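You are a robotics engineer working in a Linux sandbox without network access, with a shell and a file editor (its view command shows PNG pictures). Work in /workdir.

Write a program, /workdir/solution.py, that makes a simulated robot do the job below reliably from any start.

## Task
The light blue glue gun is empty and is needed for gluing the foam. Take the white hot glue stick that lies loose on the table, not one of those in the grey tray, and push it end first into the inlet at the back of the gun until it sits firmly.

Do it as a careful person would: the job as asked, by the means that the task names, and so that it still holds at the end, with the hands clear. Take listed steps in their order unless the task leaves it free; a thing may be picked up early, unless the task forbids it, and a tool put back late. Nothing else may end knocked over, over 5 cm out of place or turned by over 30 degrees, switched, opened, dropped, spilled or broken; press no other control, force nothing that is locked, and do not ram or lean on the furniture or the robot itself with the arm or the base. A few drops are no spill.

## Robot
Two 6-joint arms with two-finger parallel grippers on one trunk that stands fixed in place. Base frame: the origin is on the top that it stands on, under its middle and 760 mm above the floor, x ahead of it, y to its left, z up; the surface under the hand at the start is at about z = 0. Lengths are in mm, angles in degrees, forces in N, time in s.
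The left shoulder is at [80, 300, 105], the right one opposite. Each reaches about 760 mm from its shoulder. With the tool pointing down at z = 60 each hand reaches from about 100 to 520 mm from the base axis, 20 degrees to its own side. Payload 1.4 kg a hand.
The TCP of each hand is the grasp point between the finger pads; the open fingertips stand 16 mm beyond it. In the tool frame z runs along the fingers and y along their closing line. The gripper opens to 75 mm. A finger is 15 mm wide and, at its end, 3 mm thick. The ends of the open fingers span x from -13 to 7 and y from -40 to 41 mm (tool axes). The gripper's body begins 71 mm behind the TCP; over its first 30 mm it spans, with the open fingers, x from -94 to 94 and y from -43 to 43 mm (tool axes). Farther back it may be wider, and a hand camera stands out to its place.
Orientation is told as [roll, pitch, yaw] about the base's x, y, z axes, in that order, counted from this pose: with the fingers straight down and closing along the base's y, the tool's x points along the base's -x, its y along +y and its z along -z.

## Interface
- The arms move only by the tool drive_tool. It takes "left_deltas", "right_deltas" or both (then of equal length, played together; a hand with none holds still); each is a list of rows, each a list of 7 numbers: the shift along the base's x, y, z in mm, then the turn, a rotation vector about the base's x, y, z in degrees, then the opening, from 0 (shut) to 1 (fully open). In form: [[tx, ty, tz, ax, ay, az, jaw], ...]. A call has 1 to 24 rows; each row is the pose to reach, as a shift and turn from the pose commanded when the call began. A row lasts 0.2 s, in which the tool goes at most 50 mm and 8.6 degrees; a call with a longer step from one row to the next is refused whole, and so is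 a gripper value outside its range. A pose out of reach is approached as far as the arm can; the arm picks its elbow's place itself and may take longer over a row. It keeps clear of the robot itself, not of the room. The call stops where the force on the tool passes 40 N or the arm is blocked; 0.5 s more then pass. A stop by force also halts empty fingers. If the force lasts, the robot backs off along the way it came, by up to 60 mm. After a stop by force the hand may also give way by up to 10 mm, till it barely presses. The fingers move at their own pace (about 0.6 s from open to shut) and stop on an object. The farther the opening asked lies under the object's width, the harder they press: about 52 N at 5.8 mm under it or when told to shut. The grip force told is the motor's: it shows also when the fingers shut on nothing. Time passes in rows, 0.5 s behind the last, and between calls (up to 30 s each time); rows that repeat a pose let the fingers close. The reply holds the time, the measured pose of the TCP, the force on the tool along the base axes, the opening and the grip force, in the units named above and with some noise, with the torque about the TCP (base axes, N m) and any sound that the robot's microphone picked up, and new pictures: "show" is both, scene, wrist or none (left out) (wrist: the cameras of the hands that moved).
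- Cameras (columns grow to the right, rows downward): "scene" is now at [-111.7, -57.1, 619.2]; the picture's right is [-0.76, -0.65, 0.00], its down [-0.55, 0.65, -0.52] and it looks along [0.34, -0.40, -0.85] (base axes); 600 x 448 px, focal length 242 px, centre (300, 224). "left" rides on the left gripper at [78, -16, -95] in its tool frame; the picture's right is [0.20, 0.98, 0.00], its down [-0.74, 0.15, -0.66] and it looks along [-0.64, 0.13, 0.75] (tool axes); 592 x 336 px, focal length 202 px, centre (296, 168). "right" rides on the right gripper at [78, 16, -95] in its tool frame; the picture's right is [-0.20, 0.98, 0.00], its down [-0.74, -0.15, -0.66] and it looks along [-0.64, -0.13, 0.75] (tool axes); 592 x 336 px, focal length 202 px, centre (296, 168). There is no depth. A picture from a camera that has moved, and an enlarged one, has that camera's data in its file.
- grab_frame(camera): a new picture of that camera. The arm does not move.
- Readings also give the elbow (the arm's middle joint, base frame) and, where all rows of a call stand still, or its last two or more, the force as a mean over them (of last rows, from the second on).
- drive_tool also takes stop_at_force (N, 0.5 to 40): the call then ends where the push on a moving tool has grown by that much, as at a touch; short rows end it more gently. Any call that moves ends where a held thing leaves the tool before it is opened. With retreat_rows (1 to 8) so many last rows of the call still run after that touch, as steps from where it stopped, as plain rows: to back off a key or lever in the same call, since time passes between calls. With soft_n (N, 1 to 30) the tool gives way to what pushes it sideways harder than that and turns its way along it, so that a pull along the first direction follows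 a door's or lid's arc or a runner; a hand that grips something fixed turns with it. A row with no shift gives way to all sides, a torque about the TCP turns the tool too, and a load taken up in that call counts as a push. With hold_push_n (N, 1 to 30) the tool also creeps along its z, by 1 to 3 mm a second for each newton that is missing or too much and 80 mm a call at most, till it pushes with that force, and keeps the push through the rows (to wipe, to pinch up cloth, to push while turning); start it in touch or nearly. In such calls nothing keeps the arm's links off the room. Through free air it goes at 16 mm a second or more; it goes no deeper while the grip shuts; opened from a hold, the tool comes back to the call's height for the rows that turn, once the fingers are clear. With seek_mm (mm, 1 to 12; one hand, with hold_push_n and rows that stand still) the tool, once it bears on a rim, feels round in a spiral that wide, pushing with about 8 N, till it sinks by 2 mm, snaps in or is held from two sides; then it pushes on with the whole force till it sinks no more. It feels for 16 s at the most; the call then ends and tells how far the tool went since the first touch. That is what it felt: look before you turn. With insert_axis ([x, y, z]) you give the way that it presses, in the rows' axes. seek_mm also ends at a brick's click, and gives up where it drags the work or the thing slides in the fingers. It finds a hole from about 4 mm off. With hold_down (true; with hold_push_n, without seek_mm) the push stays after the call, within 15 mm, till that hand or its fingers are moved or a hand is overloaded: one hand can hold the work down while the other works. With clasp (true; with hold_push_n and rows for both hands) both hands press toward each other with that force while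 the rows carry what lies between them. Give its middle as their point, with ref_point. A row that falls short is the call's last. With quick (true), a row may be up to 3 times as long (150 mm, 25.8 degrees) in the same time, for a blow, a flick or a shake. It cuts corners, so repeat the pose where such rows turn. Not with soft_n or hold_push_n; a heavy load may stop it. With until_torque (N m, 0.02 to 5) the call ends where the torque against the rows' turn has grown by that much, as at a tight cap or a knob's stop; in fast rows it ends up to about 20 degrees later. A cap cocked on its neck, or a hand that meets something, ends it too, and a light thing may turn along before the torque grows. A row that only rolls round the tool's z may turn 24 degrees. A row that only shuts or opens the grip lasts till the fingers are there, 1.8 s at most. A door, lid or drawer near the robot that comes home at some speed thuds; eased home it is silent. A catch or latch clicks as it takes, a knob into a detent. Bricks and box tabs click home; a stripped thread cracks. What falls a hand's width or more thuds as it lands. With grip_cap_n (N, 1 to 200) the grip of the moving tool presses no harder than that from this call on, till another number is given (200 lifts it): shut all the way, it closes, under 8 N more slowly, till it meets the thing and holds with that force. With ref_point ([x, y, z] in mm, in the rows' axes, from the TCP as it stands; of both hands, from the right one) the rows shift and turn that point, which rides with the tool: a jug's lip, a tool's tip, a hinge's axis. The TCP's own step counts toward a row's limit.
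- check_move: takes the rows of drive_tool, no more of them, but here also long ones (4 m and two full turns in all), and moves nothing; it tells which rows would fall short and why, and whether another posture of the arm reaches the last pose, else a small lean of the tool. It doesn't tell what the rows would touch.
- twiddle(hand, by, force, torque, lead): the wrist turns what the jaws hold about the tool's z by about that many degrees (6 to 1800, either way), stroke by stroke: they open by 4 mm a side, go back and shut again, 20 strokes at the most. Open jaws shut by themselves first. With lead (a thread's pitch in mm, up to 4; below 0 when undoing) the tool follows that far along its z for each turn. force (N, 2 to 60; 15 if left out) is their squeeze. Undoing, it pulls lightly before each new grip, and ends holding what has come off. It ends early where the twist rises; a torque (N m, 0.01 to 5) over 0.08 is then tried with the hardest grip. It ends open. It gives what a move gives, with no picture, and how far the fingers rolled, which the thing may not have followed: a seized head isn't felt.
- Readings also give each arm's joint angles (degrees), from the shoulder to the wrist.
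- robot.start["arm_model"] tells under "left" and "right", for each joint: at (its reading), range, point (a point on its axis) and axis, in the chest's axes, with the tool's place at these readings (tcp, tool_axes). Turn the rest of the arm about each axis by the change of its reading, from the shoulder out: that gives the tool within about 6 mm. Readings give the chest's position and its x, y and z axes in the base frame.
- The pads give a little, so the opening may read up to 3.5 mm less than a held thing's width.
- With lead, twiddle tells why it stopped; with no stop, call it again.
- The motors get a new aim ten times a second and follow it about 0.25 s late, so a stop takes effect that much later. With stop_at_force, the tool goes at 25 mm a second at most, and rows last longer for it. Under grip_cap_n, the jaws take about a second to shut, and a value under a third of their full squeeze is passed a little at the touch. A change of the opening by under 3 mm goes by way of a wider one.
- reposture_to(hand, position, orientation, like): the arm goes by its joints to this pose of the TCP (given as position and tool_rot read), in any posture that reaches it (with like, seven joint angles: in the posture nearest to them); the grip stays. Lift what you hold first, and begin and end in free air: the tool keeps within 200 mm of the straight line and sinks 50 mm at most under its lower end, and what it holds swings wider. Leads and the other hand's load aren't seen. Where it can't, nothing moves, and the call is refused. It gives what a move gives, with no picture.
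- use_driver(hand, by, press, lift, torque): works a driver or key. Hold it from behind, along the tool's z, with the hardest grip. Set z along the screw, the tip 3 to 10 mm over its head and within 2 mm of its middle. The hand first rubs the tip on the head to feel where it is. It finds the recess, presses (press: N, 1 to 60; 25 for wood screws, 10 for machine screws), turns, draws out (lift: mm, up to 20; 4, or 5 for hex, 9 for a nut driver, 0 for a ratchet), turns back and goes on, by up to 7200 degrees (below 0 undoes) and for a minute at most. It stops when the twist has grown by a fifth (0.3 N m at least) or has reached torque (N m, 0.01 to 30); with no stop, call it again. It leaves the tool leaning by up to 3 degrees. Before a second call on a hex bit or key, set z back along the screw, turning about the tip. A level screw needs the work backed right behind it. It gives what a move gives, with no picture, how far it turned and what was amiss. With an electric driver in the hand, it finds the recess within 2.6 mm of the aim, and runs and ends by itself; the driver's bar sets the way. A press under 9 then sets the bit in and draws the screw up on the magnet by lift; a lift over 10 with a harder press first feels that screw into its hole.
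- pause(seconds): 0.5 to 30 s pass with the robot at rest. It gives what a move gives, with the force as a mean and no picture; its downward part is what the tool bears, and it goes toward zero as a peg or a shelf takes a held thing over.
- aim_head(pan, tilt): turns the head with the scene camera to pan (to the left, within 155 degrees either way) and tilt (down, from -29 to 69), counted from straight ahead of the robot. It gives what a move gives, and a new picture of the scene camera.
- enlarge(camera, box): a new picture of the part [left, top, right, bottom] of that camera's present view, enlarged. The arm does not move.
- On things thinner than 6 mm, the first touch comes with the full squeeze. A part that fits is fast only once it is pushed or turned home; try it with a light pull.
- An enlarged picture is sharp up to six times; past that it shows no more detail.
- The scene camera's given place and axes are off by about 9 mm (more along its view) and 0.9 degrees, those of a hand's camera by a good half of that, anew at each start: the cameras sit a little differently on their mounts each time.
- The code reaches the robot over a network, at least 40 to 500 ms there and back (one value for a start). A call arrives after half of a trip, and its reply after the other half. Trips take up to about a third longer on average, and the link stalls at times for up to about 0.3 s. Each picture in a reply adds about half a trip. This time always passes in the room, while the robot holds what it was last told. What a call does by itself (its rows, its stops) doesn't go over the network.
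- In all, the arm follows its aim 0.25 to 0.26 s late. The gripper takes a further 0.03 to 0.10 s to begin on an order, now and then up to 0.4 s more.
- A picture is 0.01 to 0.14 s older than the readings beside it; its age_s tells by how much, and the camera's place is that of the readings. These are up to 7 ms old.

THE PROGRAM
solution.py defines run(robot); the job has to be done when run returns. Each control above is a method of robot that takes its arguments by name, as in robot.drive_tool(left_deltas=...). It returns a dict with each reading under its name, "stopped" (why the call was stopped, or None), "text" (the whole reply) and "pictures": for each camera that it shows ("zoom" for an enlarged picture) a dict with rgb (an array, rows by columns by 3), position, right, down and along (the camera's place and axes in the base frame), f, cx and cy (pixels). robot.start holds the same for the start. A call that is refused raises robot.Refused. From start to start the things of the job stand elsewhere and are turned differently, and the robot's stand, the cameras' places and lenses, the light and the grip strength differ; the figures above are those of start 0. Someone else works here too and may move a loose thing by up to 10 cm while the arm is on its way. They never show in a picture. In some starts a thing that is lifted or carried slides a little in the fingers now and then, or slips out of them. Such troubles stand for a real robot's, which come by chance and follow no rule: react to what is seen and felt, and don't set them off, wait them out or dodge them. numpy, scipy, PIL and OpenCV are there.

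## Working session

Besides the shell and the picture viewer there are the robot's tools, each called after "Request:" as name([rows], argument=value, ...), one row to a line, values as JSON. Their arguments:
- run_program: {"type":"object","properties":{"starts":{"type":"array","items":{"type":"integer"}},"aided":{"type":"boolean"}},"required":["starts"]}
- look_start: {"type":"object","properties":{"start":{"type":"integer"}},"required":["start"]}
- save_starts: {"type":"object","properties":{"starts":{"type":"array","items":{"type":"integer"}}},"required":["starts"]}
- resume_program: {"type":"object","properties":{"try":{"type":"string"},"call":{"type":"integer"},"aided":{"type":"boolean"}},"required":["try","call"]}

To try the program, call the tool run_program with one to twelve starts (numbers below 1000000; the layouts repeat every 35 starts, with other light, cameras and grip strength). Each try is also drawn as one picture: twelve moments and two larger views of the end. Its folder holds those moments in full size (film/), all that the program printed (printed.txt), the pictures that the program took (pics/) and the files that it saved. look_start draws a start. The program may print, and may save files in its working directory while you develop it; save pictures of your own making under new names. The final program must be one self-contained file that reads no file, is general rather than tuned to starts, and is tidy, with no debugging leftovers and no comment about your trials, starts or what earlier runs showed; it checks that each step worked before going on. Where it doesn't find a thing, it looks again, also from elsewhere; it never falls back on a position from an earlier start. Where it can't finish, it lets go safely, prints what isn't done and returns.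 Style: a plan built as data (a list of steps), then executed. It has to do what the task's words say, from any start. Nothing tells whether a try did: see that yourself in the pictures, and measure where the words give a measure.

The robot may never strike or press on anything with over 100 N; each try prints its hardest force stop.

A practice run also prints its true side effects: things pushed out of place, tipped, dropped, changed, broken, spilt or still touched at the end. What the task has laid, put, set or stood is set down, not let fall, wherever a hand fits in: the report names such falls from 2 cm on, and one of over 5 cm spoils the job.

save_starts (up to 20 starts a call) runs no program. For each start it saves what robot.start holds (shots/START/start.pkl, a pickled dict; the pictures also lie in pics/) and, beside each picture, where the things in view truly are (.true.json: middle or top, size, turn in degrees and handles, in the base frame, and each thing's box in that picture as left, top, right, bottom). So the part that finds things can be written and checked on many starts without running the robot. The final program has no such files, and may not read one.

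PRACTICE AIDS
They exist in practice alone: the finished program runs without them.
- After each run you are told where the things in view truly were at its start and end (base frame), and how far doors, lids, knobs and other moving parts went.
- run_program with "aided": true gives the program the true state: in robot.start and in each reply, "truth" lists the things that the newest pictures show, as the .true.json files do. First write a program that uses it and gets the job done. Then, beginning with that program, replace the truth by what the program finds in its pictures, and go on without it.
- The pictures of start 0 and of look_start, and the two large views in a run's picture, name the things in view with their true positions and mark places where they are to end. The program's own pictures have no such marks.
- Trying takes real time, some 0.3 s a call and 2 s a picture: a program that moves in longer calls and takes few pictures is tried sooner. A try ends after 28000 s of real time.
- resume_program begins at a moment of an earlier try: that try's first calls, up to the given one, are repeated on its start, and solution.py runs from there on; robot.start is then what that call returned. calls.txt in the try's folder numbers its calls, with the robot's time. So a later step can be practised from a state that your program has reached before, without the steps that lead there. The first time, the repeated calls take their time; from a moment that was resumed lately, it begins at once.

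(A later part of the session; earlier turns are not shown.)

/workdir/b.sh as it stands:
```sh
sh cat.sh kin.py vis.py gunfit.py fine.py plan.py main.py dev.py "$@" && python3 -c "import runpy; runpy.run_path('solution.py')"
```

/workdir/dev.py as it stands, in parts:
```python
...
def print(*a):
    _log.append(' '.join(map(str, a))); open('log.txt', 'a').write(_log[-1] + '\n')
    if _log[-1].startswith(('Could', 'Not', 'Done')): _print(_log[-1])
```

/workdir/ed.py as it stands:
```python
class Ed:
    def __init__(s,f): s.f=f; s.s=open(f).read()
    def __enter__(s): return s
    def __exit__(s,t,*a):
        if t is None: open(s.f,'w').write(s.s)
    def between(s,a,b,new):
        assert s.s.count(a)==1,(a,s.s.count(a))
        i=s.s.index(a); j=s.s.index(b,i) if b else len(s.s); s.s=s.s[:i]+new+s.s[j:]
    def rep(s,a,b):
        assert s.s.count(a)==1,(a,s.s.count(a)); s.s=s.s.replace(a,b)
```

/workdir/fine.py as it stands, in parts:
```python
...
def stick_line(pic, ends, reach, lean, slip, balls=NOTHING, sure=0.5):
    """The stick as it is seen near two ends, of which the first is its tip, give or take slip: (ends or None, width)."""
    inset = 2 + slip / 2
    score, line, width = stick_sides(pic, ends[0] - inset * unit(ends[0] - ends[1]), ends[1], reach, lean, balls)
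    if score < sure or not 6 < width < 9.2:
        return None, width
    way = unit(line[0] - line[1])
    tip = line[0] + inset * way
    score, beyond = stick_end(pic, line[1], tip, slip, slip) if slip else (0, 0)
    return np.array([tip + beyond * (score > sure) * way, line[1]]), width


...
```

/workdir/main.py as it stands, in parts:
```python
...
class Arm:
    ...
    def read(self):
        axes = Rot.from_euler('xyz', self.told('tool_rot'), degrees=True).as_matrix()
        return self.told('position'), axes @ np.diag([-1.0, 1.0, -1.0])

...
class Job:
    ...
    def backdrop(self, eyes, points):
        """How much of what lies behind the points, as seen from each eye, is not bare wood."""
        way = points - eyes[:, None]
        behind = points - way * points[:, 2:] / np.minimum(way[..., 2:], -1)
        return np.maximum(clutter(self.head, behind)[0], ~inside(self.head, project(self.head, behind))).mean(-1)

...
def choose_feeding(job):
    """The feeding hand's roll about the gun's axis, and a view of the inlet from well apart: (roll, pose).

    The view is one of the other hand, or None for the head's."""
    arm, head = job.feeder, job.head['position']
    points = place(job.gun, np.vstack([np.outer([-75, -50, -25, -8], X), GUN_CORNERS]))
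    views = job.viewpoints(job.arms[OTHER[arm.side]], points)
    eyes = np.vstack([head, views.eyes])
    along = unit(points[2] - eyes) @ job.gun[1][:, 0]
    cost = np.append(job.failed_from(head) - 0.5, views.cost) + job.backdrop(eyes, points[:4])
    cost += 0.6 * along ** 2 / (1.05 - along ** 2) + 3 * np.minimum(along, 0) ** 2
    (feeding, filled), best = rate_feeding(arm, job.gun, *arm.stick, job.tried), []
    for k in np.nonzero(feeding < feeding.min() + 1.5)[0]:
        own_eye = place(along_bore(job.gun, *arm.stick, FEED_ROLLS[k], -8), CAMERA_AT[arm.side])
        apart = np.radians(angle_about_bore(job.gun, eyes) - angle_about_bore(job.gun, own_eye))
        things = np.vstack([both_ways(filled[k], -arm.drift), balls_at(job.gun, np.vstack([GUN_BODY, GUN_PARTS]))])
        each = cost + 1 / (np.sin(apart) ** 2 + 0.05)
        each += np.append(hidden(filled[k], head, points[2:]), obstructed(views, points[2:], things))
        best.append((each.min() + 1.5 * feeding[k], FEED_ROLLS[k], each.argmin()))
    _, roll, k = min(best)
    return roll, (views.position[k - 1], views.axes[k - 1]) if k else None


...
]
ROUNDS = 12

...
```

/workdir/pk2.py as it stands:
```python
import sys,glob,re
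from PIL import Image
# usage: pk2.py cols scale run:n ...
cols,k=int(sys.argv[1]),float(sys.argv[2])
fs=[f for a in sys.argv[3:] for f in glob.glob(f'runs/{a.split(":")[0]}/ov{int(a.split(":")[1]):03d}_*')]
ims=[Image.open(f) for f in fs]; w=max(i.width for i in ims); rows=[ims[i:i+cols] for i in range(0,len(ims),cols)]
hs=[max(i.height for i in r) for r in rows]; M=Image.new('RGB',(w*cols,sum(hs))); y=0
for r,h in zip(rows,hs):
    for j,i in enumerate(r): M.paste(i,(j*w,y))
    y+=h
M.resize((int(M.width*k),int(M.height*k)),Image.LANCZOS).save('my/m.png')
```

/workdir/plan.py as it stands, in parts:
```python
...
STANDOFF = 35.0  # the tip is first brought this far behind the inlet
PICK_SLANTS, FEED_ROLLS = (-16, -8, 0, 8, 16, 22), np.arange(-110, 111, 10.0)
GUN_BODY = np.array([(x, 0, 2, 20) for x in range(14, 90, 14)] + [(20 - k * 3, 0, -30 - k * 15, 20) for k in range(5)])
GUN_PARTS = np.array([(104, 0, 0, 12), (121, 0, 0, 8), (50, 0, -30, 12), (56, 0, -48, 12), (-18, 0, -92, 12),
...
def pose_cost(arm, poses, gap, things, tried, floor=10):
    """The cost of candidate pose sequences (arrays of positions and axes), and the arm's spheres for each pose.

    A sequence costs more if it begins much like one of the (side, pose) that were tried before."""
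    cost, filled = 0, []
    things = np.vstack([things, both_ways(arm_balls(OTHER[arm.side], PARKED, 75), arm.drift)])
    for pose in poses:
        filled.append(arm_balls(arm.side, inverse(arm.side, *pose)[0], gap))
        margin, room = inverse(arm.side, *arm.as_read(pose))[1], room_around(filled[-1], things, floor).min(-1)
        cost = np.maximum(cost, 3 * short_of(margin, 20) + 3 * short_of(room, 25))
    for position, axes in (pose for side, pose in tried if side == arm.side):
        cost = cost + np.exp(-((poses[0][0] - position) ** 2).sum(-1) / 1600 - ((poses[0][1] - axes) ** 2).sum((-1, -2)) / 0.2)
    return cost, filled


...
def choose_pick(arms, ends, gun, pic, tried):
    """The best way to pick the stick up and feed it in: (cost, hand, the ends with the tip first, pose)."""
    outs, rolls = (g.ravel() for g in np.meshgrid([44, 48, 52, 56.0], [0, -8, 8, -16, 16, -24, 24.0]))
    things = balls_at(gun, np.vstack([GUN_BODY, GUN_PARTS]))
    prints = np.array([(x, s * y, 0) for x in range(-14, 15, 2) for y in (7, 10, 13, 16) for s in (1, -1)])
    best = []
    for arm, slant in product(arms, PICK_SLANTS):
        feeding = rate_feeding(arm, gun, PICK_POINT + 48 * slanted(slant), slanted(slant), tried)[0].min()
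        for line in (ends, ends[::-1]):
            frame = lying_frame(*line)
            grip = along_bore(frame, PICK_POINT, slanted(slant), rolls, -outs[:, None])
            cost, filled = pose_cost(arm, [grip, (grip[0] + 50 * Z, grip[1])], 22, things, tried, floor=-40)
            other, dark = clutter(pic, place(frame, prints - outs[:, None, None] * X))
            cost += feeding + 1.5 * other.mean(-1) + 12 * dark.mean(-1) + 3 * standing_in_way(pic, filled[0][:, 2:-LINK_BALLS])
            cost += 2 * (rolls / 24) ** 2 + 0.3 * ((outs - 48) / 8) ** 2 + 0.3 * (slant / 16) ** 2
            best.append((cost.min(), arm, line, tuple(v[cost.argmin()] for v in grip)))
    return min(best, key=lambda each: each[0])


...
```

View /workdir/my/m.png

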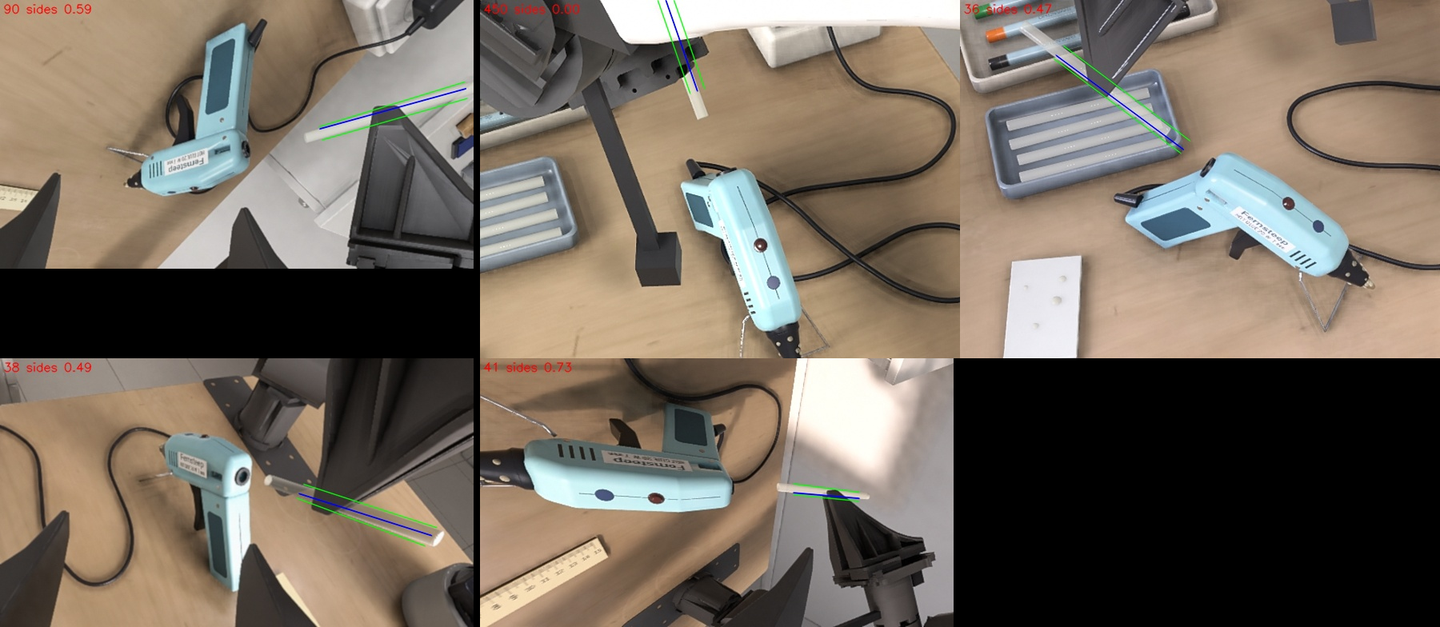

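```bash
cd /workdir && ls runs/036_start95/pics | grep png | cut -c1-3 | tr '\n' ' ' | cut -c1-300; ls runs/036_start95/pics | wc -l; python3 pk2.py 4 0.6 036_start95:7 036_start95:9 036_start95:10 036_start95:65 036_start95:71 036_start95:73 $(ls runs/036_start95/ov0[789]*sides* | sed -E 's/.*ov0*([0-9]+)_.*/\1/' | sed -n '4,6p' | sed 's/^/036_start95:/')
```

```text
000 000 000 004 005 006 007 008 009 010 011 012 015 019 022 030 033 034 038 039 043 044 046 047 050 051 053 054 057 058 060 061 064 065 067 068 071 072 074 075 078 079 081 082 085 086 088 089 093 094 095 096 099 100 105 107 108 113 114 115 116 119 120 125 126 127 131 132 137 138 142 143 146 147 149 
674
```

View /workdir/my/m.png

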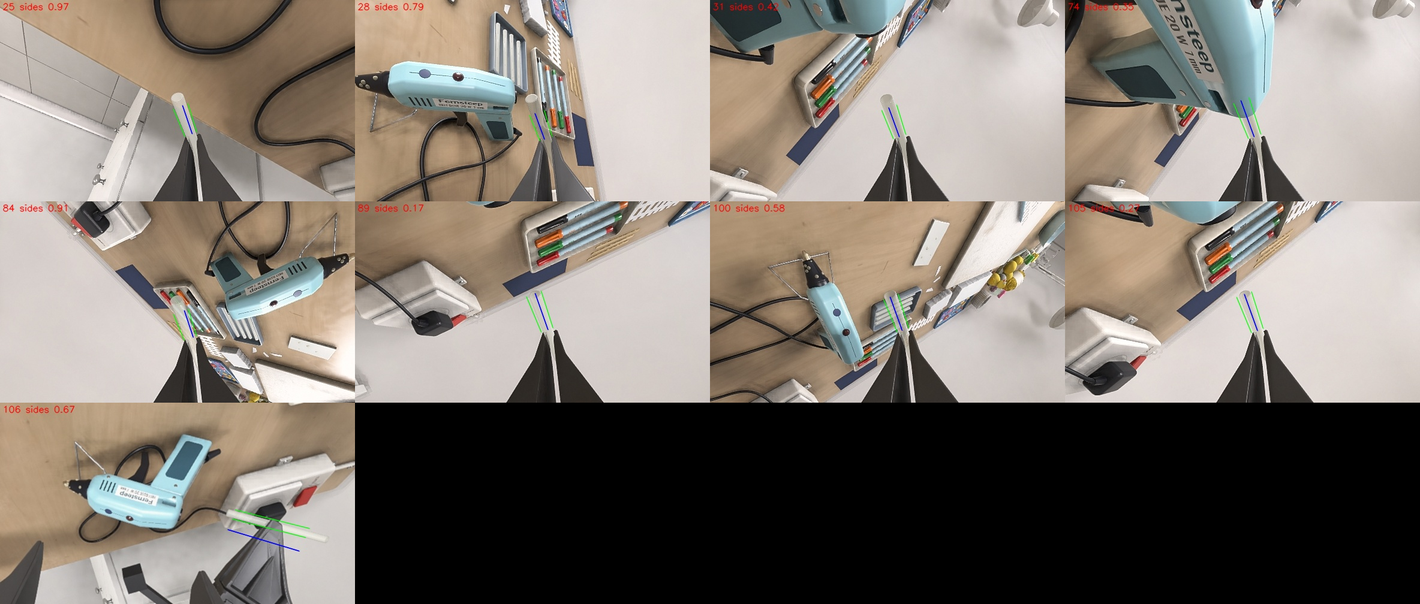

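```bash
cd /workdir && python3 - <<'EOF'
from ed import Ed
with Ed('fine.py') as e:
    e.rep('''    return np.array([tip + beyond * (score > sure) * way, line[1]]), width
''','''    believed = score > sure + min(0.025 * abs(beyond), 0.17)
    return np.array([tip + believed * beyond * way, line[1]]), width
''')
with Ed('plan.py') as e:
    e.rep("PICK_SLANTS, FEED_ROLLS = (-16, -8, 0, 8, 16, 22), np.arange(-110, 111, 10.0)\n",
          "SLANT_COSTS = {-16: 1.3, -8: 0.25, 0: 0, 8: 0.05, 16: 0.25, 22: 0.55}  # by the stick's slant in the fingers\nFEED_ROLLS = np.arange(-110, 111, 10.0)\nMAST = np.array([(-0.15 * z, 0, z, 18) for z in range(70, 400, 20)])\n")
    e.rep("product(arms, PICK_SLANTS)","product(arms, SLANT_COSTS)")
    e.rep("0.3 * (slant / 16) ** 2","SLANT_COSTS[slant]")
    e.rep("PARKED, 75), arm.drift)])","PARKED, 75), arm.drift), MAST + [*arm.drift, 0]])")
with Ed('main.py') as e:
    e.rep("views.cost) + job.backdrop(eyes, points[:4])","views.cost) + 2.5 * job.backdrop(eyes, points[:4])")
    e.rep("ROUNDS = 12","ROUNDS = 20")
EOF
cat > mv.py <<'EOF'
import glob,re,sys,numpy as np
for d in sorted(glob.glob(f'runs/{sys.argv[1]}*')):
    try: L=open(d+'/log.txt').read()
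    except Exception: continue
    pre=L.split('== bring')[0]
    s=np.array(re.findall(r'stick \[(-?\d+), (-?\d+), (-?\d+)\]',pre),float)
    m=re.search(r'loose (?:1|0\.[789])\S* \[([^\]]*)\]',L); 
    sp=re.findall(r'spot \[\(([\d.]+), \[(\S+), (\S+)\]',pre)
    g=re.search(r'grip \w+ 0 \S+ at \[([^\]]*)\]',pre)
    if m and g:
        e=np.array(m.group(1).split(),float).reshape(2,3).mean(0)
        print(d[5:],'seen',e[:2].round(),'true',[tuple(x) for x in np.unique(s,axis=0).astype(int).tolist()][:3],'spot',sp[0][1:] if sp else None)
EOF
python3 mv.py '03[2-6]' | cut -c1-130
```

```text
032_start71 seen [  97. -117.] true [(108, -105, 4)] spot ('14.0', '14.0')
032_start73 seen [165. -87.] true [(167, -95, 4)] spot ('8.0', '2.0')
032_start78 seen [ 454. -224.] true [(464, -226, 4)] spot ('6.0', '-4.0')
032_start80 seen [ 454. -236.] true [(477, -243, 4)] spot ('36.0', '-1.0')
032_start81 seen [ 297. -455.] true [(278, -444, 4)] spot ('-16.0', '13.0')
032_start82 seen [140.  -7.] true [(140, -10, 4)] spot ('9.0', '14.0')
032_start83 seen [254. -21.] true [(253, -23, 4)] spot ('1.0', '-14.0')
032_start85 seen [ 526. -259.] true [(526, -242, 4)] spot ('-3.0', '12.0')
032_start86 seen [ 136. -166.] true [(139, -165, 4)] spot ('-11.0', '29.0')
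032_start87 seen [186. -43.] true [(186, -52, 4)] spot ('-11.0', '-15.0')
032_start88 seen [ 126. -128.] true [(120, -107, 4)] spot ('-12.0', '-6.0')
034_start77 seen [  57. -110.] true [(48, -104, 4)] spot ('-24.0', '-29.0')
034_start86 seen [ 136. -165.] true [(139, -165, 4)] spot ('6.0', '-0.0')
034_start87 seen [186. -42.] true [(186, -52, 4)] spot ('-10.0', '-18.0')
034_start91 seen [ 68. -93.] true [(56, -78, 4)] spot ('-15.0', '4.0')
035_start41 seen [109. -93.] true [(89, -91, 4)] spot ('-33.0', '-14.0')
035_start73 seen [164. -87.] true [(167, -95, 4)] spot ('8.0', '2.0')
035_start77 seen [  57. -110.] true [(48, -104, 4)] spot ('-24.0', '-27.0')
035_start85 seen [ 526. -259.] true [(526, -242, 4)] spot ('-4.0', '15.0')
035_start87 seen [187. -43.] true [(186, -52, 4)] spot ('-12.0', '-16.0')
036_start100 seen [ 464. -261.] true [(472, -252, 4)] spot ('10.0', '10.0')
036_start101 seen [ 53. -90.] true [(62, -94, 4)] spot ('12.0', '-6.0')
036_start102 seen [ 387. -183.] true [(407, -203, 4)] spot ('24.0', '-18.0')
036_start103 seen [ 132. -234.] true [(132, -225, 4)] spot ('-4.0', '15.0')
036_start77 seen [  57. -110.] true [(48, -104, 4)] spot ('-24.0', '-27.0')
036_start89 seen [183. -12.] true [(191, -12, 4)] spot ('-1.0', '-2.0')
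036_start92 seen [ 313. -385.] true [(287, -378, 6)] spot ('-29.0', '7.0')
036_start95 seen [ 346. -351.] true [(348, -376, 5)] spot ('3.0', '-20.0')
036_start96 seen [ 255. -402.] true [(240, -391, 3)] spot ('-16.0', '13.0')
036_start97 seen [ 456. -247.] true [(450, -241, 4)] spot ('-6.0', '5.0')
036_start98 seen [ 467. -228.] true [(479, -211, 4)] spot ('26.0', '18.0')
036_start99 seen [132. -91.] true [(119, -80, 4)] spot ('-15.0', '15.0')
```

```bash
cd /workdir && sh b.sh && python3 chk.py 7 16 21 25 20 34 2>&1 | tail -8 | cut -c1-200
```

```text
 7   73 | pick 1.0 l -8 48 -8 | feed 0.5 own 9 HEAD 36 al 0.43 | team 1.2 l 44 15
16   63 | pick 1.7 l -16 44 0 | feed 0.7 own 81 hand -6 al 0.32 | team 0.7 l 16 29
21   90 | pick 0.8 l 0 48 -8 | feed 0.1 own -1 hand 76 al 0.56 | team 0.5 l 49 30
25  178 | pick 1.7 r -8 48 -8 | feed 0.2 own 50 HEAD -11 al -0.09 | team 0.5 r 25 25
20 -179 | pick 0.0 r 0 48 0 | feed 0.2 own 51 HEAD -11 al -0.04 | team 0.5 r 23 30
34 -168 | pick 2.0 r -8 44 -8 | feed 0.3 own 40 HEAD -19 al 0.07 | team 1.2 r 29 14
```

Request:
run_program(starts=[105,107,109,110,114,119,125,128,129,139,130,137])

```text
start 105: the program ran to its end; ended at 208 s after 138 calls; force stops 0; side effects: none; picture: runs/037_start105/film.png
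truly, at the start (base frame, mm): glue gun inlet top [288.0, -177.0, 69.0], turned -84.0 degrees; bamboo board middle [361.0, 284.0, 8.0], turned -97.0 degrees; glue gun cord middle [346.0, -352.0, 6.0]; card fence middle [300.0, 300.0, 16.0], turned -126.0 degrees; felt pen middle [301.0, 237.0, 21.0], turned -37.0 degrees; glue gun middle [282.0, -194.0, 53.0], turned 68.0 degrees; glue gun trigger middle [284.0, -187.0, 29.0], turned to -0.0 degrees (shut 0.0, open 24.0); glue gun plug middle [558.0, -370.0, 45.0], turned -90.0 degrees; long foam slab middle [565.0, 270.0, 11.0], turned -96.0 degrees; foam crumb middle [545.0, 398.0, 3.0], turned -25.0 degrees; pen cap middle [254.0, 174.0, 22.0], turned -37.0 degrees; foam crumb middle [508.0, 152.0, 3.0], turned -75.0 degrees; pen cap middle [540.0, -167.0, 10.0], turned 179.0 degrees; pen cap middle [570.0, -171.0, 10.0], turned 180.0 degrees; hot glue stick middle [430.0, -85.0, 7.0], turned -5.0 degrees; hot glue stick middle [446.0, -87.0, 7.0], turned -4.0 degrees
truly, at the end (base frame, mm): hot glue stick middle [275.0, -216.0, 97.0], turned 136.0 degrees; glue gun inlet top [291.0, -178.0, 69.0], turned -85.0 degrees; glue gun middle [284.0, -195.0, 53.0], turned 68.0 degrees; card fence middle [300.0, 300.0, 16.0], turned -126.0 degrees; felt pen middle [301.0, 237.0, 21.0], turned -37.0 degrees; glue gun trigger middle [287.0, -187.0, 29.0], turned to -0.0 degrees (shut 0.0, open 24.0); pen cap middle [254.0, 174.0, 22.0], turned -37.0 degrees; bamboo board middle [361.0, 284.0, 8.0], turned -97.0 degrees; glue gun cord middle [346.0, -352.0, 6.0]
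truly, parts that move: glue gun trigger turns from 0 (shut) to 24 (open) degrees: -0 at the start, -0 to -0 on the way, -0 at the end; socket switch turns from -11 (shut) to 11 (open) degrees: -11 at the start, -11 to -11 on the way, -11 at the end; wire stand turns from 0 (shut) to 125 (open) degrees: -0 at the start, -0 to 0.1 on the way, -0 at the end
Done: the stick sits firmly in the gun.

start 107: the program ran to its end; ended at 147 s after 139 calls; force stops 0; side effects: none; picture: runs/037_start107/film.png
truly, at the start (base frame, mm): hot glue stick middle [439.0, -281.0, 4.0], turned -95.0 degrees; glue gun inlet top [268.0, -179.0, 71.0], turned 75.0 degrees; glue gun plug middle [508.0, -320.0, 45.0], turned -90.0 degrees; glue gun cord middle [327.0, -259.0, 7.0]; bamboo board middle [311.0, 334.0, 8.0], turned -97.0 degrees; long foam slab middle [515.0, 320.0, 11.0], turned -96.0 degrees; foam crumb middle [458.0, 202.0, 3.0], turned -75.0 degrees; felt pen middle [251.0, 287.0, 21.0], turned -37.0 degrees; glue gun middle [280.0, -165.0, 55.0], turned -126.0 degrees; card fence middle [250.0, 350.0, 16.0], turned -126.0 degrees; glue gun trigger middle [277.0, -173.0, 31.0], turned to -0.0 degrees (shut 0.0, open 24.0); socket switch middle [587.0, -320.0, 38.0], turned to -11.0 degrees (shut -11.0, open 11.0); foam crumb middle [495.0, 448.0, 3.0], turned -25.0 degrees; small foam block middle [488.0, 135.0, 11.0], turned -81.0 degrees; pen cap middle [490.0, -117.0, 10.0], turned 179.0 degrees; pen cap middle [204.0, 224.0, 22.0], turned -37.0 degrees
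truly, at the end (base frame, mm): hot glue stick middle [287.0, -147.0, 98.0], turned 169.0 degrees; glue gun inlet top [263.0, -182.0, 71.0], turned 75.0 degrees; glue gun middle [275.0, -168.0, 55.0], turned -127.0 degrees; glue gun trigger middle [272.0, -176.0, 31.0], turned to -0.0 degrees (shut 0.0, open 24.0); felt pen middle [251.0, 287.0, 21.0], turned -37.0 degrees; wire stand middle [240.0, -221.0, 11.0], turned to -0.0 degrees (shut 0.0, open 125.0); glue gun cord middle [327.0, -256.0, 7.0]; card fence middle [250.0, 350.0, 16.0], turned -126.0 degrees; pen cap middle [204.0, 224.0, 22.0], turned -37.0 degrees; bamboo board middle [311.0, 334.0, 8.0], turned -97.0 degrees; glue gun plug middle [508.0, -320.0, 45.0], turned -90.0 degrees
truly, parts that move: glue gun trigger turns from 0 (shut) to 24 (open) degrees: -0 at the start, -0 to -0 on the way, -0 at the end; socket switch turns from -11 (shut) to 11 (open) degrees: -11 at the start, -11 to -11 on the way, -11 at the end; wire stand turns from 0 (shut) to 125 (open) degrees: -0 at the start, -0 to 0.1 on the way, -0 at the end
Done: the stick sits firmly in the gun.

start 109: the program ran to its end; ended at 158 s after 127 calls; force stops 0; side effects: none; picture: runs/037_start109/film.png
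truly, at the start (base frame, mm): glue gun inlet top [347.0, -174.0, 71.0], turned -81.0 degrees; bamboo board middle [361.0, 284.0, 8.0], turned -97.0 degrees; glue gun middle [342.0, -192.0, 55.0], turned 73.0 degrees; glue gun cord middle [350.0, -341.0, 7.0]; card fence middle [300.0, 300.0, 16.0], turned -126.0 degrees; glue gun trigger middle [344.0, -185.0, 31.0], turned to -0.0 degrees (shut 0.0, open 24.0); felt pen middle [301.0, 237.0, 21.0], turned -37.0 degrees; glue gun plug middle [558.0, -370.0, 45.0], turned -90.0 degrees; long foam slab middle [565.0, 270.0, 11.0], turned -96.0 degrees; wire stand middle [360.0, -133.0, 9.0], turned to -0.0 degrees (shut 0.0, open 125.0); foam crumb middle [545.0, 398.0, 3.0], turned -25.0 degrees; pen cap middle [254.0, 174.0, 22.0], turned -37.0 degrees; foam crumb middle [508.0, 152.0, 3.0], turned -75.0 degrees; pen cap middle [540.0, -167.0, 10.0], turned 179.0 degrees; pen cap middle [570.0, -171.0, 10.0], turned 180.0 degrees; hot glue stick middle [430.0, -85.0, 7.0], turned -5.0 degrees
truly, at the end (base frame, mm): hot glue stick middle [336.0, -211.0, 99.0], turned 92.0 degrees; glue gun inlet top [348.0, -172.0, 70.0], turned -81.0 degrees; glue gun middle [343.0, -191.0, 55.0], turned 72.0 degrees; card fence middle [300.0, 300.0, 16.0], turned -126.0 degrees; felt pen middle [301.0, 237.0, 21.0], turned -37.0 degrees; pen cap middle [254.0, 174.0, 22.0], turned -37.0 degrees; glue gun trigger middle [345.0, -184.0, 31.0], turned to -0.0 degrees (shut 0.0, open 24.0); bamboo board middle [361.0, 284.0, 8.0], turned -97.0 degrees; glue gun cord middle [349.0, -341.0, 7.0]
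truly, parts that move: glue gun trigger turns from 0 (shut) to 24 (open) degrees: -0 at the start, -0 to -0 on the way, -0 at the end; wire stand turns from 0 (shut) to 125 (open) degrees: -0 at the start, -0 to -0 on the way, -0 at the end; socket switch turns from -11 (shut) to 11 (open) degrees: -11 at the start, -11 to -11 on the way, -11 at the end
Done: the stick sits firmly in the gun.

start 110: the program ran to its end; ended at 175 s after 151 calls; force stops 0; side effects: none; picture: runs/037_start110/film.png
truly, at the start (base frame, mm): hot glue stick middle [493.0, -282.0, 4.0], turned 125.0 degrees; glue gun inlet top [299.0, -304.0, 70.0], turned 114.0 degrees; glue gun middle [299.0, -286.0, 55.0], turned -89.0 degrees; bamboo board middle [361.0, 234.0, 8.0], turned -97.0 degrees; glue gun cord middle [349.0, -362.0, 7.0]; card fence middle [300.0, 250.0, 16.0], turned -126.0 degrees; wire stand middle [304.0, -349.0, 11.0], turned to -0.0 degrees (shut 0.0, open 125.0); felt pen middle [301.0, 187.0, 21.0], turned -37.0 degrees; pen cap middle [540.0, -217.0, 10.0], turned 179.0 degrees; foam crumb middle [545.0, 348.0, 3.0], turned -25.0 degrees; hot glue stick middle [430.0, -135.0, 7.0], turned -5.0 degrees; hot glue stick middle [446.0, -137.0, 7.0], turned -4.0 degrees; glue stick tray middle [455.0, -135.0, 8.0], turned -94.0 degrees; hot glue stick middle [462.0, -135.0, 7.0], turned -3.0 degrees; hot glue stick middle [478.0, -137.0, 7.0], turned -5.0 degrees; long foam slab middle [565.0, 220.0, 11.0], turned -96.0 degrees
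truly, at the end (base frame, mm): hot glue stick middle [297.0, -263.0, 98.0], turned -150.0 degrees; glue gun inlet top [298.0, -304.0, 69.0], turned 117.0 degrees; glue gun middle [298.0, -286.0, 53.0], turned -90.0 degrees; glue gun trigger middle [298.0, -294.0, 29.0], turned to -0.0 degrees (shut 0.0, open 24.0); card fence middle [300.0, 250.0, 16.0], turned -126.0 degrees; felt pen middle [301.0, 187.0, 21.0], turned -37.0 degrees; wire stand middle [297.0, -349.0, 9.0], turned to -0.0 degrees (shut 0.0, open 125.0); bamboo board middle [361.0, 234.0, 8.0], turned -97.0 degrees
truly, parts that move: wire stand turns from 0 (shut) to 125 (open) degrees: -0 at the start, -0 to -0 on the way, -0 at the end; glue gun trigger turns from 0 (shut) to 24 (open) degrees: -0 at the start, -0 to -0 on the way, -0 at the end; socket switch turns from -11 (shut) to 11 (open) degrees: -11 at the start, -11 to -11 on the way, -11 at the end
Done: the stick sits firmly in the gun.

start 114: the program ran to its end; ended at 157 s after 130 calls; force stops 0; side effects: none; picture: runs/037_start114/film.png
truly, at the start (base frame, mm): hot glue stick middle [200.0, -384.0, 4.0], turned -80.0 degrees; glue gun inlet top [191.0, -193.0, 69.0], turned 26.0 degrees; bamboo board middle [361.0, 284.0, 8.0], turned -97.0 degrees; card fence middle [300.0, 300.0, 16.0], turned -126.0 degrees; felt pen middle [301.0, 237.0, 21.0], turned -37.0 degrees; long foam slab middle [565.0, 270.0, 11.0], turned -96.0 degrees; foam crumb middle [508.0, 152.0, 3.0], turned -75.0 degrees; pen cap middle [254.0, 174.0, 22.0], turned -37.0 degrees; small foam block middle [538.0, 85.0, 11.0], turned -81.0 degrees; card offcut middle [438.0, 45.0, 0.0], turned -70.0 degrees;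 foam egg middle [552.0, 515.0, 27.0], turned -160.0 degrees; card offcut middle [410.0, 36.0, 0.0], turned 0.0 degrees; foam wing middle [660.0, 346.0, 5.0], turned -110.0 degrees; foam wing middle [667.0, 311.0, 5.0], turned 75.0 degrees; card offcut middle [466.0, 36.0, 0.0], turned 70.0 degrees; foam flower middle [673.0, 235.0, 5.0], turned -90.0 degrees
truly, at the end (base frame, mm): hot glue stick middle [228.0, -196.0, 98.0], turned -100.0 degrees; glue gun inlet top [187.0, -194.0, 69.0], turned 25.0 degrees; glue gun middle [206.0, -195.0, 53.0], turned 178.0 degrees; card fence middle [300.0, 300.0, 16.0], turned -126.0 degrees; felt pen middle [301.0, 237.0, 21.0], turned -37.0 degrees; pen cap middle [254.0, 174.0, 22.0], turned -37.0 degrees; glue gun trigger middle [198.0, -195.0, 29.0], turned to -0.0 degrees (shut 0.0, open 24.0); bamboo board middle [361.0, 284.0, 8.0], turned -97.0 degrees; glue gun cord middle [352.0, -331.0, 6.0]; wire stand middle [143.0, -193.0, 9.0], turned to -0.0 degrees (shut 0.0, open 125.0)
truly, parts that move: wire stand turns from 0 (shut) to 125 (open) degrees: -0 at the start, -0 to -0 on the way, -0 at the end; glue gun trigger turns from 0 (shut) to 24 (open) degrees: -0 at the start, -0 to -0 on the way, -0 at the end; socket switch turns from -11 (shut) to 11 (open) degrees: -11 at the start, -11 to -11 on the way, -11 at the end
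Done: the stick sits firmly in the gun.

start 119: the program ran to its end; ended at 200 s after 166 calls; force stops 0; side effects: none; picture: runs/037_start119/film.png
truly, at the start (base frame, mm): hot glue stick middle [427.0, -345.0, 4.0], turned -4.0 degrees; glue gun inlet top [321.0, -291.0, 70.0], turned 104.0 degrees; glue gun middle [325.0, -273.0, 55.0], turned -107.0 degrees; bamboo board middle [361.0, 284.0, 8.0], turned -97.0 degrees; glue gun trigger middle [321.0, -281.0, 31.0], turned to -0.0 degrees (shut 0.0, open 24.0); glue gun cord middle [371.0, -324.0, 7.0]; card fence middle [300.0, 300.0, 16.0], turned -126.0 degrees; felt pen middle [301.0, 237.0, 21.0], turned -37.0 degrees; long foam slab middle [565.0, 270.0, 11.0], turned -96.0 degrees; glue gun plug middle [558.0, -370.0, 45.0], turned -90.0 degrees; foam crumb middle [545.0, 398.0, 3.0], turned -25.0 degrees; foam crumb middle [508.0, 152.0, 3.0], turned -75.0 degrees; pen cap middle [254.0, 174.0, 22.0], turned -37.0 degrees; pen cap middle [540.0, -167.0, 10.0], turned 179.0 degrees; pen cap middle [570.0, -171.0, 10.0], turned 180.0 degrees; craft chick middle [581.0, 436.0, 38.0], turned -104.0 degrees
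truly, at the end (base frame, mm): hot glue stick middle [333.0, -252.0, 97.0], turned -10.0 degrees; glue gun inlet top [320.0, -291.0, 69.0], turned 100.0 degrees; glue gun middle [325.0, -274.0, 53.0], turned -107.0 degrees; card fence middle [300.0, 300.0, 16.0], turned -126.0 degrees; felt pen middle [301.0, 237.0, 21.0], turned -37.0 degrees; pen cap middle [254.0, 174.0, 22.0], turned -37.0 degrees; bamboo board middle [361.0, 284.0, 8.0], turned -97.0 degrees; glue gun trigger middle [323.0, -281.0, 29.0], turned to -0.0 degrees (shut 0.0, open 24.0); wire stand middle [307.0, -334.0, 9.0], turned to -0.0 degrees (shut 0.0, open 125.0)
truly, parts that move: glue gun trigger turns from 0 (shut) to 24 (open) degrees: -0 at the start, -0 to -0 on the way, -0 at the end; wire stand turns from 0 (shut) to 125 (open) degrees: -0 at the start, -0 to -0 on the way, -0 at the end; socket switch turns from -11 (shut) to 11 (open) degrees: -11 at the start, -11 to -11 on the way, -11 at the end
Done: the stick sits firmly in the gun.

start 125: the program ran to its end; ended at 229 s after 158 calls; force stops 0; side effects: none; picture: runs/037_start125/film.png
truly, at the start (base frame, mm): hot glue stick middle [318.0, -358.0, 6.0], turned -164.0 degrees; glue gun inlet top [304.0, -167.0, 69.0], turned 28.0 degrees; glue gun cord middle [372.0, -278.0, 6.0]; bamboo board middle [361.0, 334.0, 8.0], turned -97.0 degrees; felt pen middle [301.0, 287.0, 21.0], turned -37.0 degrees; card fence middle [300.0, 350.0, 16.0], turned -126.0 degrees; glue gun middle [323.0, -167.0, 53.0], turned -179.0 degrees; glue gun plug middle [558.0, -320.0, 45.0], turned -90.0 degrees; foam crumb middle [508.0, 202.0, 3.0], turned -75.0 degrees; pen cap middle [254.0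, 224.0, 22.0], turned -37.0 degrees; long foam slab middle [565.0, 320.0, 11.0], turned -96.0 degrees; card offcut middle [438.0, 95.0, 0.0], turned -70.0 degrees; small foam block middle [538.0, 135.0, 11.0], turned -81.0 degrees; card offcut middle [410.0, 86.0, 0.0], turned 0.0 degrees; socket switch middle [637.0, -320.0, 38.0], turned to -11.0 degrees (shut -11.0, open 11.0); pen cap middle [540.0, -117.0, 10.0], turned 179.0 degrees
truly, at the end (base frame, mm): hot glue stick middle [345.0, -167.0, 97.0], turned -111.0 degrees; glue gun inlet top [303.0, -167.0, 69.0], turned 28.0 degrees; glue gun middle [322.0, -166.0, 53.0], turned -179.0 degrees; felt pen middle [301.0, 287.0, 21.0], turned -37.0 degrees; pen cap middle [254.0, 224.0, 22.0], turned -37.0 degrees; card fence middle [300.0, 350.0, 16.0], turned -126.0 degrees; glue gun trigger middle [314.0, -167.0, 29.0], turned to -0.0 degrees (shut 0.0, open 24.0); glue gun cord middle [372.0, -279.0, 6.0]; bamboo board middle [361.0, 334.0, 8.0], turned -97.0 degrees; wire stand middle [259.0, -167.0, 9.0], turned to -0.0 degrees (shut 0.0, open 125.0)
truly, parts that move: socket switch turns from -11 (shut) to 11 (open) degrees: -11 at the start, -11 to -11 on the way, -11 at the end; glue gun trigger turns from 0 (shut) to 24 (open) degrees: -0 at the start, -0 to -0 on the way, -0 at the end; wire stand turns from 0 (shut) to 125 (open) degrees: -0 at the start, -0 to -0 on the way, -0 at the end
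Done: the stick sits firmly in the gun.

start 128: the program ran to its end; ended at 169 s after 141 calls; force stops 0; side effects: none; picture: runs/037_start128/film.png
truly, at the start (base frame, mm): hot glue stick middle [348.0, -387.0, 4.0], turned -71.0 degrees; glue gun inlet top [325.0, -197.0, 69.0], turned 30.0 degrees; bamboo board middle [361.0, 284.0, 8.0], turned -97.0 degrees; glue gun cord middle [378.0, -318.0, 7.0]; glue gun middle [343.0, -196.0, 53.0], turned -177.0 degrees; card fence middle [300.0, 300.0, 16.0], turned -126.0 degrees; felt pen middle [301.0, 237.0, 21.0], turned -37.0 degrees; long foam slab middle [565.0, 270.0, 11.0], turned -96.0 degrees; glue gun plug middle [558.0, -370.0, 45.0], turned -90.0 degrees; foam crumb middle [545.0, 398.0, 3.0], turned -25.0 degrees; foam crumb middle [508.0, 152.0, 3.0], turned -75.0 degrees; pen cap middle [254.0, 174.0, 22.0], turned -37.0 degrees; pen cap middle [540.0, -167.0, 10.0], turned 179.0 degrees; pen cap middle [570.0, -171.0, 10.0], turned 180.0 degrees; craft chick middle [581.0, 436.0, 38.0], turned -104.0 degrees; hot glue stick middle [430.0, -85.0, 7.0], turned -5.0 degrees
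truly, at the end (base frame, mm): hot glue stick middle [365.0, -197.0, 97.0], turned -21.0 degrees; glue gun inlet top [324.0, -200.0, 69.0], turned 31.0 degrees; card fence middle [300.0, 300.0, 16.0], turned -126.0 degrees; felt pen middle [301.0, 237.0, 21.0], turned -37.0 degrees; pen cap middle [254.0, 174.0, 22.0], turned -37.0 degrees; glue gun middle [342.0, -199.0, 53.0], turned -177.0 degrees; bamboo board middle [361.0, 284.0, 8.0], turned -97.0 degrees; glue gun trigger middle [334.0, -199.0, 29.0], turned to -0.0 degrees (shut 0.0, open 24.0)
truly, parts that move: glue gun trigger turns from 0 (shut) to 24 (open) degrees: -0 at the start, -0 to -0 on the way, -0 at the end; wire stand turns from 0 (shut) to 125 (open) degrees: -0 at the start, -0 to -0 on the way, -0 at the end; socket switch turns from -11 (shut) to 11 (open) degrees: -11 at the start, -11 to -11 on the way, -11 at the end
Done: the stick sits firmly in the gun.

start 129: the program ran to its end; ended at 238 s after 147 calls; force stops 0; side effects: none; picture: runs/037_start129/film.png
truly, at the start (base frame, mm): glue gun inlet top [352.0, -122.0, 69.0], turned -82.0 degrees; glue gun cord middle [350.0, -292.0, 6.0]; bamboo board middle [361.0, 334.0, 8.0], turned -97.0 degrees; felt pen middle [301.0, 287.0, 21.0], turned -37.0 degrees; card fence middle [300.0, 350.0, 16.0], turned -126.0 degrees; glue gun middle [345.0, -140.0, 53.0], turned 71.0 degrees; glue gun plug middle [558.0, -320.0, 45.0], turned -90.0 degrees; foam crumb middle [508.0, 202.0, 3.0], turned -75.0 degrees; pen cap middle [254.0, 224.0, 22.0], turned -37.0 degrees; glue gun trigger middle [348.0, -132.0, 29.0], turned to -0.0 degrees (shut 0.0, open 24.0); long foam slab middle [565.0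, 320.0, 11.0], turned -96.0 degrees; card offcut middle [438.0, 95.0, 0.0], turned -70.0 degrees; small foam block middle [538.0, 135.0, 11.0], turned -81.0 degrees; card offcut middle [410.0, 86.0, 0.0], turned 0.0 degrees; wire stand middle [366.0, -80.0, 9.0], turned to -0.0 degrees (shut 0.0, open 125.0); socket switch middle [637.0, -320.0, 38.0], turned to -11.0 degrees (shut -11.0, open 11.0)
truly, at the end (base frame, mm): hot glue stick middle [339.0, -161.0, 97.0], turned 98.0 degrees; glue gun inlet top [353.0, -122.0, 69.0], turned -81.0 degrees; glue gun middle [347.0, -140.0, 53.0], turned 72.0 degrees; felt pen middle [301.0, 287.0, 21.0], turned -37.0 degrees; pen cap middle [254.0, 224.0, 22.0], turned -37.0 degrees; glue gun cord middle [351.0, -291.0, 6.0]; card fence middle [300.0, 350.0, 16.0], turned -126.0 degrees; glue gun trigger middle [349.0, -132.0, 29.0], turned to -0.0 degrees (shut 0.0, open 24.0); bamboo board middle [361.0, 334.0, 8.0], turned -97.0 degrees
truly, parts that move: glue gun trigger turns from 0 (shut) to 24 (open) degrees: -0 at the start, -0 to -0 on the way, -0 at the end; wire stand turns from 0 (shut) to 125 (open) degrees: -0 at the start, -0 to 0.1 on the way, -0 at the end; socket switch turns from -11 (shut) to 11 (open) degrees: -11 at the start, -11 to -11 on the way, -11 at the end
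Done: the stick sits firmly in the gun.

start 139: the program ran to its end; ended at 504 s after 453 calls; force stops 0; side effects: none; picture: runs/037_start139/film.png
truly, at the start (base frame, mm): hot glue stick middle [304.0, -374.0, 5.0], turned 34.0 degrees; glue gun inlet top [250.0, -191.0, 70.0], turned 38.0 degrees; glue gun plug middle [508.0, -320.0, 45.0], turned -90.0 degrees; glue gun cord middle [322.0, -279.0, 7.0]; bamboo board middle [311.0, 334.0, 8.0], turned -97.0 degrees; long foam slab middle [515.0, 320.0, 11.0], turned -96.0 degrees; foam crumb middle [458.0, 202.0, 3.0], turned -75.0 degrees; felt pen middle [251.0, 287.0, 21.0], turned -37.0 degrees; glue gun middle [269.0, -187.0, 55.0], turned -168.0 degrees; card fence middle [250.0, 350.0, 16.0], turned -126.0 degrees; socket switch middle [587.0, -320.0, 38.0], turned to -11.0 degrees (shut -11.0, open 11.0); small foam block middle [488.0, 135.0, 11.0], turned -81.0 degrees; foam crumb middle [495.0, 448.0, 3.0], turned -25.0 degrees; pen cap middle [204.0, 224.0, 22.0], turned -37.0 degrees; pen cap middle [490.0, -117.0, 10.0], turned 179.0 degrees; card offcut middle [388.0, 95.0, 0.0], turned -70.0 degrees
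truly, at the end (base frame, mm): hot glue stick middle [283.0, -182.0, 101.0], turned 163.0 degrees; glue gun inlet top [244.0, -189.0, 70.0], turned 38.0 degrees; glue gun middle [262.0, -185.0, 55.0], turned -169.0 degrees; felt pen middle [251.0, 287.0, 21.0], turned -37.0 degrees; glue gun trigger middle [255.0, -187.0, 31.0], turned to -0.0 degrees (shut 0.0, open 24.0); card fence middle [250.0, 350.0, 16.0], turned -126.0 degrees; pen cap middle [204.0, 224.0, 22.0], turned -37.0 degrees; bamboo board middle [311.0, 334.0, 8.0], turned -97.0 degrees; glue gun cord middle [320.0, -280.0, 7.0]; wire stand middle [202.0, -197.0, 9.0], turned to -0.0 degrees (shut 0.0, open 125.0); glue gun plug middle [508.0, -320.0, 45.0], turned -90.0 degrees
truly, parts that move: socket switch turns from -11 (shut) to 11 (open) degrees: -11 at the start, -11 to -11 on the way, -11 at the end; glue gun trigger turns from 0 (shut) to 24 (open) degrees: -0 at the start, -0 to -0 on the way, -0 at the end; wire stand turns from 0 (shut) to 125 (open) degrees: -0 at the start, -0 to -0 on the way, -0 at the end
Could not feed it in: the stick did not enter the inlet.
Could not line it up with the inlet: the hand does not see the inlet.
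Done: the stick sits firmly in the gun.

start 130: the program ran to its end; ended at 161 s after 148 calls; force stops 0; side effects: none; picture: runs/037_start130/film.png
truly, at the start (base frame, mm): hot glue stick middle [348.0, -376.0, 5.0], turned -127.0 degrees; glue gun inlet top [342.0, -184.0, 69.0], turned 25.0 degrees; glue gun cord middle [380.0, -279.0, 7.0]; bamboo board middle [361.0, 334.0, 8.0], turned -97.0 degrees; glue gun middle [360.0, -184.0, 53.0], turned 178.0 degrees; felt pen middle [301.0, 287.0, 21.0], turned -37.0 degrees; glue gun trigger middle [352.0, -184.0, 29.0], turned to -0.0 degrees (shut 0.0, open 24.0); card fence middle [300.0, 350.0, 16.0], turned -126.0 degrees; glue gun plug middle [558.0, -320.0, 45.0], turned -90.0 degrees; pen cap middle [254.0, 224.0, 22.0], turned -37.0 degrees; long foam slab middle [565.0, 320.0, 11.0], turned -96.0 degrees; card offcut middle [438.0, 95.0, 0.0], turned -70.0 degrees; foam crumb middle [545.0, 448.0, 3.0], turned -25.0 degrees; small foam block middle [538.0, 135.0, 11.0], turned -81.0 degrees; card offcut middle [410.0, 86.0, 0.0], turned 0.0 degrees; socket switch middle [637.0, -320.0, 38.0], turned to -11.0 degrees (shut -11.0, open 11.0)
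truly, at the end (base frame, mm): hot glue stick middle [382.0, -184.0, 98.0], turned -100.0 degrees; glue gun inlet top [341.0, -183.0, 69.0], turned 26.0 degrees; glue gun middle [359.0, -184.0, 53.0], turned 178.0 degrees; glue gun trigger middle [351.0, -184.0, 29.0], turned to -0.0 degrees (shut 0.0, open 24.0); felt pen middle [301.0, 287.0, 21.0], turned -37.0 degrees; pen cap middle [254.0, 224.0, 22.0], turned -37.0 degrees; wire stand middle [296.0, -182.0, 9.0], turned to -0.0 degrees (shut 0.0, open 125.0); card fence middle [300.0, 350.0, 16.0], turned -126.0 degrees; glue gun cord middle [380.0, -279.0, 7.0]; bamboo board middle [361.0, 334.0, 8.0], turned -97.0 degrees
truly, parts that move: glue gun trigger turns from 0 (shut) to 24 (open) degrees: -0 at the start, -0 to -0 on the way, -0 at the end; socket switch turns from -11 (shut) to 11 (open) degrees: -11 at the start, -11 to -11 on the way, -11 at the end; wire stand turns from 0 (shut) to 125 (open) degrees: -0 at the start, -0 to -0 on the way, -0 at the end
Done: the stick sits firmly in the gun.

start 137: the program ran to its end; ended at 202 s after 154 calls; force stops 0; side effects: none; picture: runs/037_start137/film.png
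truly, at the start (base frame, mm): hot glue stick middle [407.0, -203.0, 4.0], turned -62.0 degrees; glue gun inlet top [216.0, -218.0, 69.0], turned 118.0 degrees; glue gun plug middle [508.0, -320.0, 45.0], turned -90.0 degrees; bamboo board middle [311.0, 334.0, 8.0], turned -97.0 degrees; glue gun cord middle [293.0, -267.0, 7.0]; long foam slab middle [515.0, 320.0, 11.0], turned -96.0 degrees; foam crumb middle [458.0, 202.0, 3.0], turned -75.0 degrees; felt pen middle [251.0, 287.0, 21.0], turned -37.0 degrees; card fence middle [250.0, 350.0, 16.0], turned -126.0 degrees; socket switch middle [587.0, -320.0, 38.0], turned to -11.0 degrees (shut -11.0, open 11.0); foam crumb middle [495.0, 448.0, 3.0], turned -25.0 degrees; small foam block middle [488.0, 135.0, 11.0], turned -81.0 degrees; glue gun middle [216.0, -199.0, 53.0], turned -90.0 degrees; glue gun trigger middle [216.0, -207.0, 29.0], turned to -0.0 degrees (shut 0.0, open 24.0); pen cap middle [490.0, -117.0, 10.0], turned 179.0 degrees; pen cap middle [204.0, 224.0, 22.0], turned -37.0 degrees
truly, at the end (base frame, mm): hot glue stick middle [215.0, -178.0, 98.0], turned -171.0 degrees; glue gun inlet top [215.0, -219.0, 69.0], turned 116.0 degrees; glue gun middle [216.0, -200.0, 53.0], turned -91.0 degrees; glue gun trigger middle [216.0, -208.0, 29.0], turned to -0.0 degrees (shut 0.0, open 24.0); felt pen middle [251.0, 287.0, 21.0], turned -37.0 degrees; wire stand middle [215.0, -263.0, 9.0], turned to -0.0 degrees (shut 0.0, open 125.0); glue gun cord middle [293.0, -267.0, 7.0]; card fence middle [250.0, 350.0, 16.0], turned -126.0 degrees; pen cap middle [204.0, 224.0, 22.0], turned -37.0 degrees; bamboo board middle [311.0, 334.0, 8.0], turned -97.0 degrees
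truly, parts that move: socket switch turns from -11 (shut) to 11 (open) degrees: -11 at the start, -11 to -11 on the way, -11 at the end; glue gun trigger turns from 0 (shut) to 24 (open) degrees: -0 at the start, -0 to -0 on the way, -0 at the end; wire stand turns from 0 (shut) to 125 (open) degrees: -0 at the start, -0 to -0 on the way, -0 at the end
Could not line it up with the inlet: the stick was not seen at the inlet.
Done: the stick sits firmly in the gun.
```

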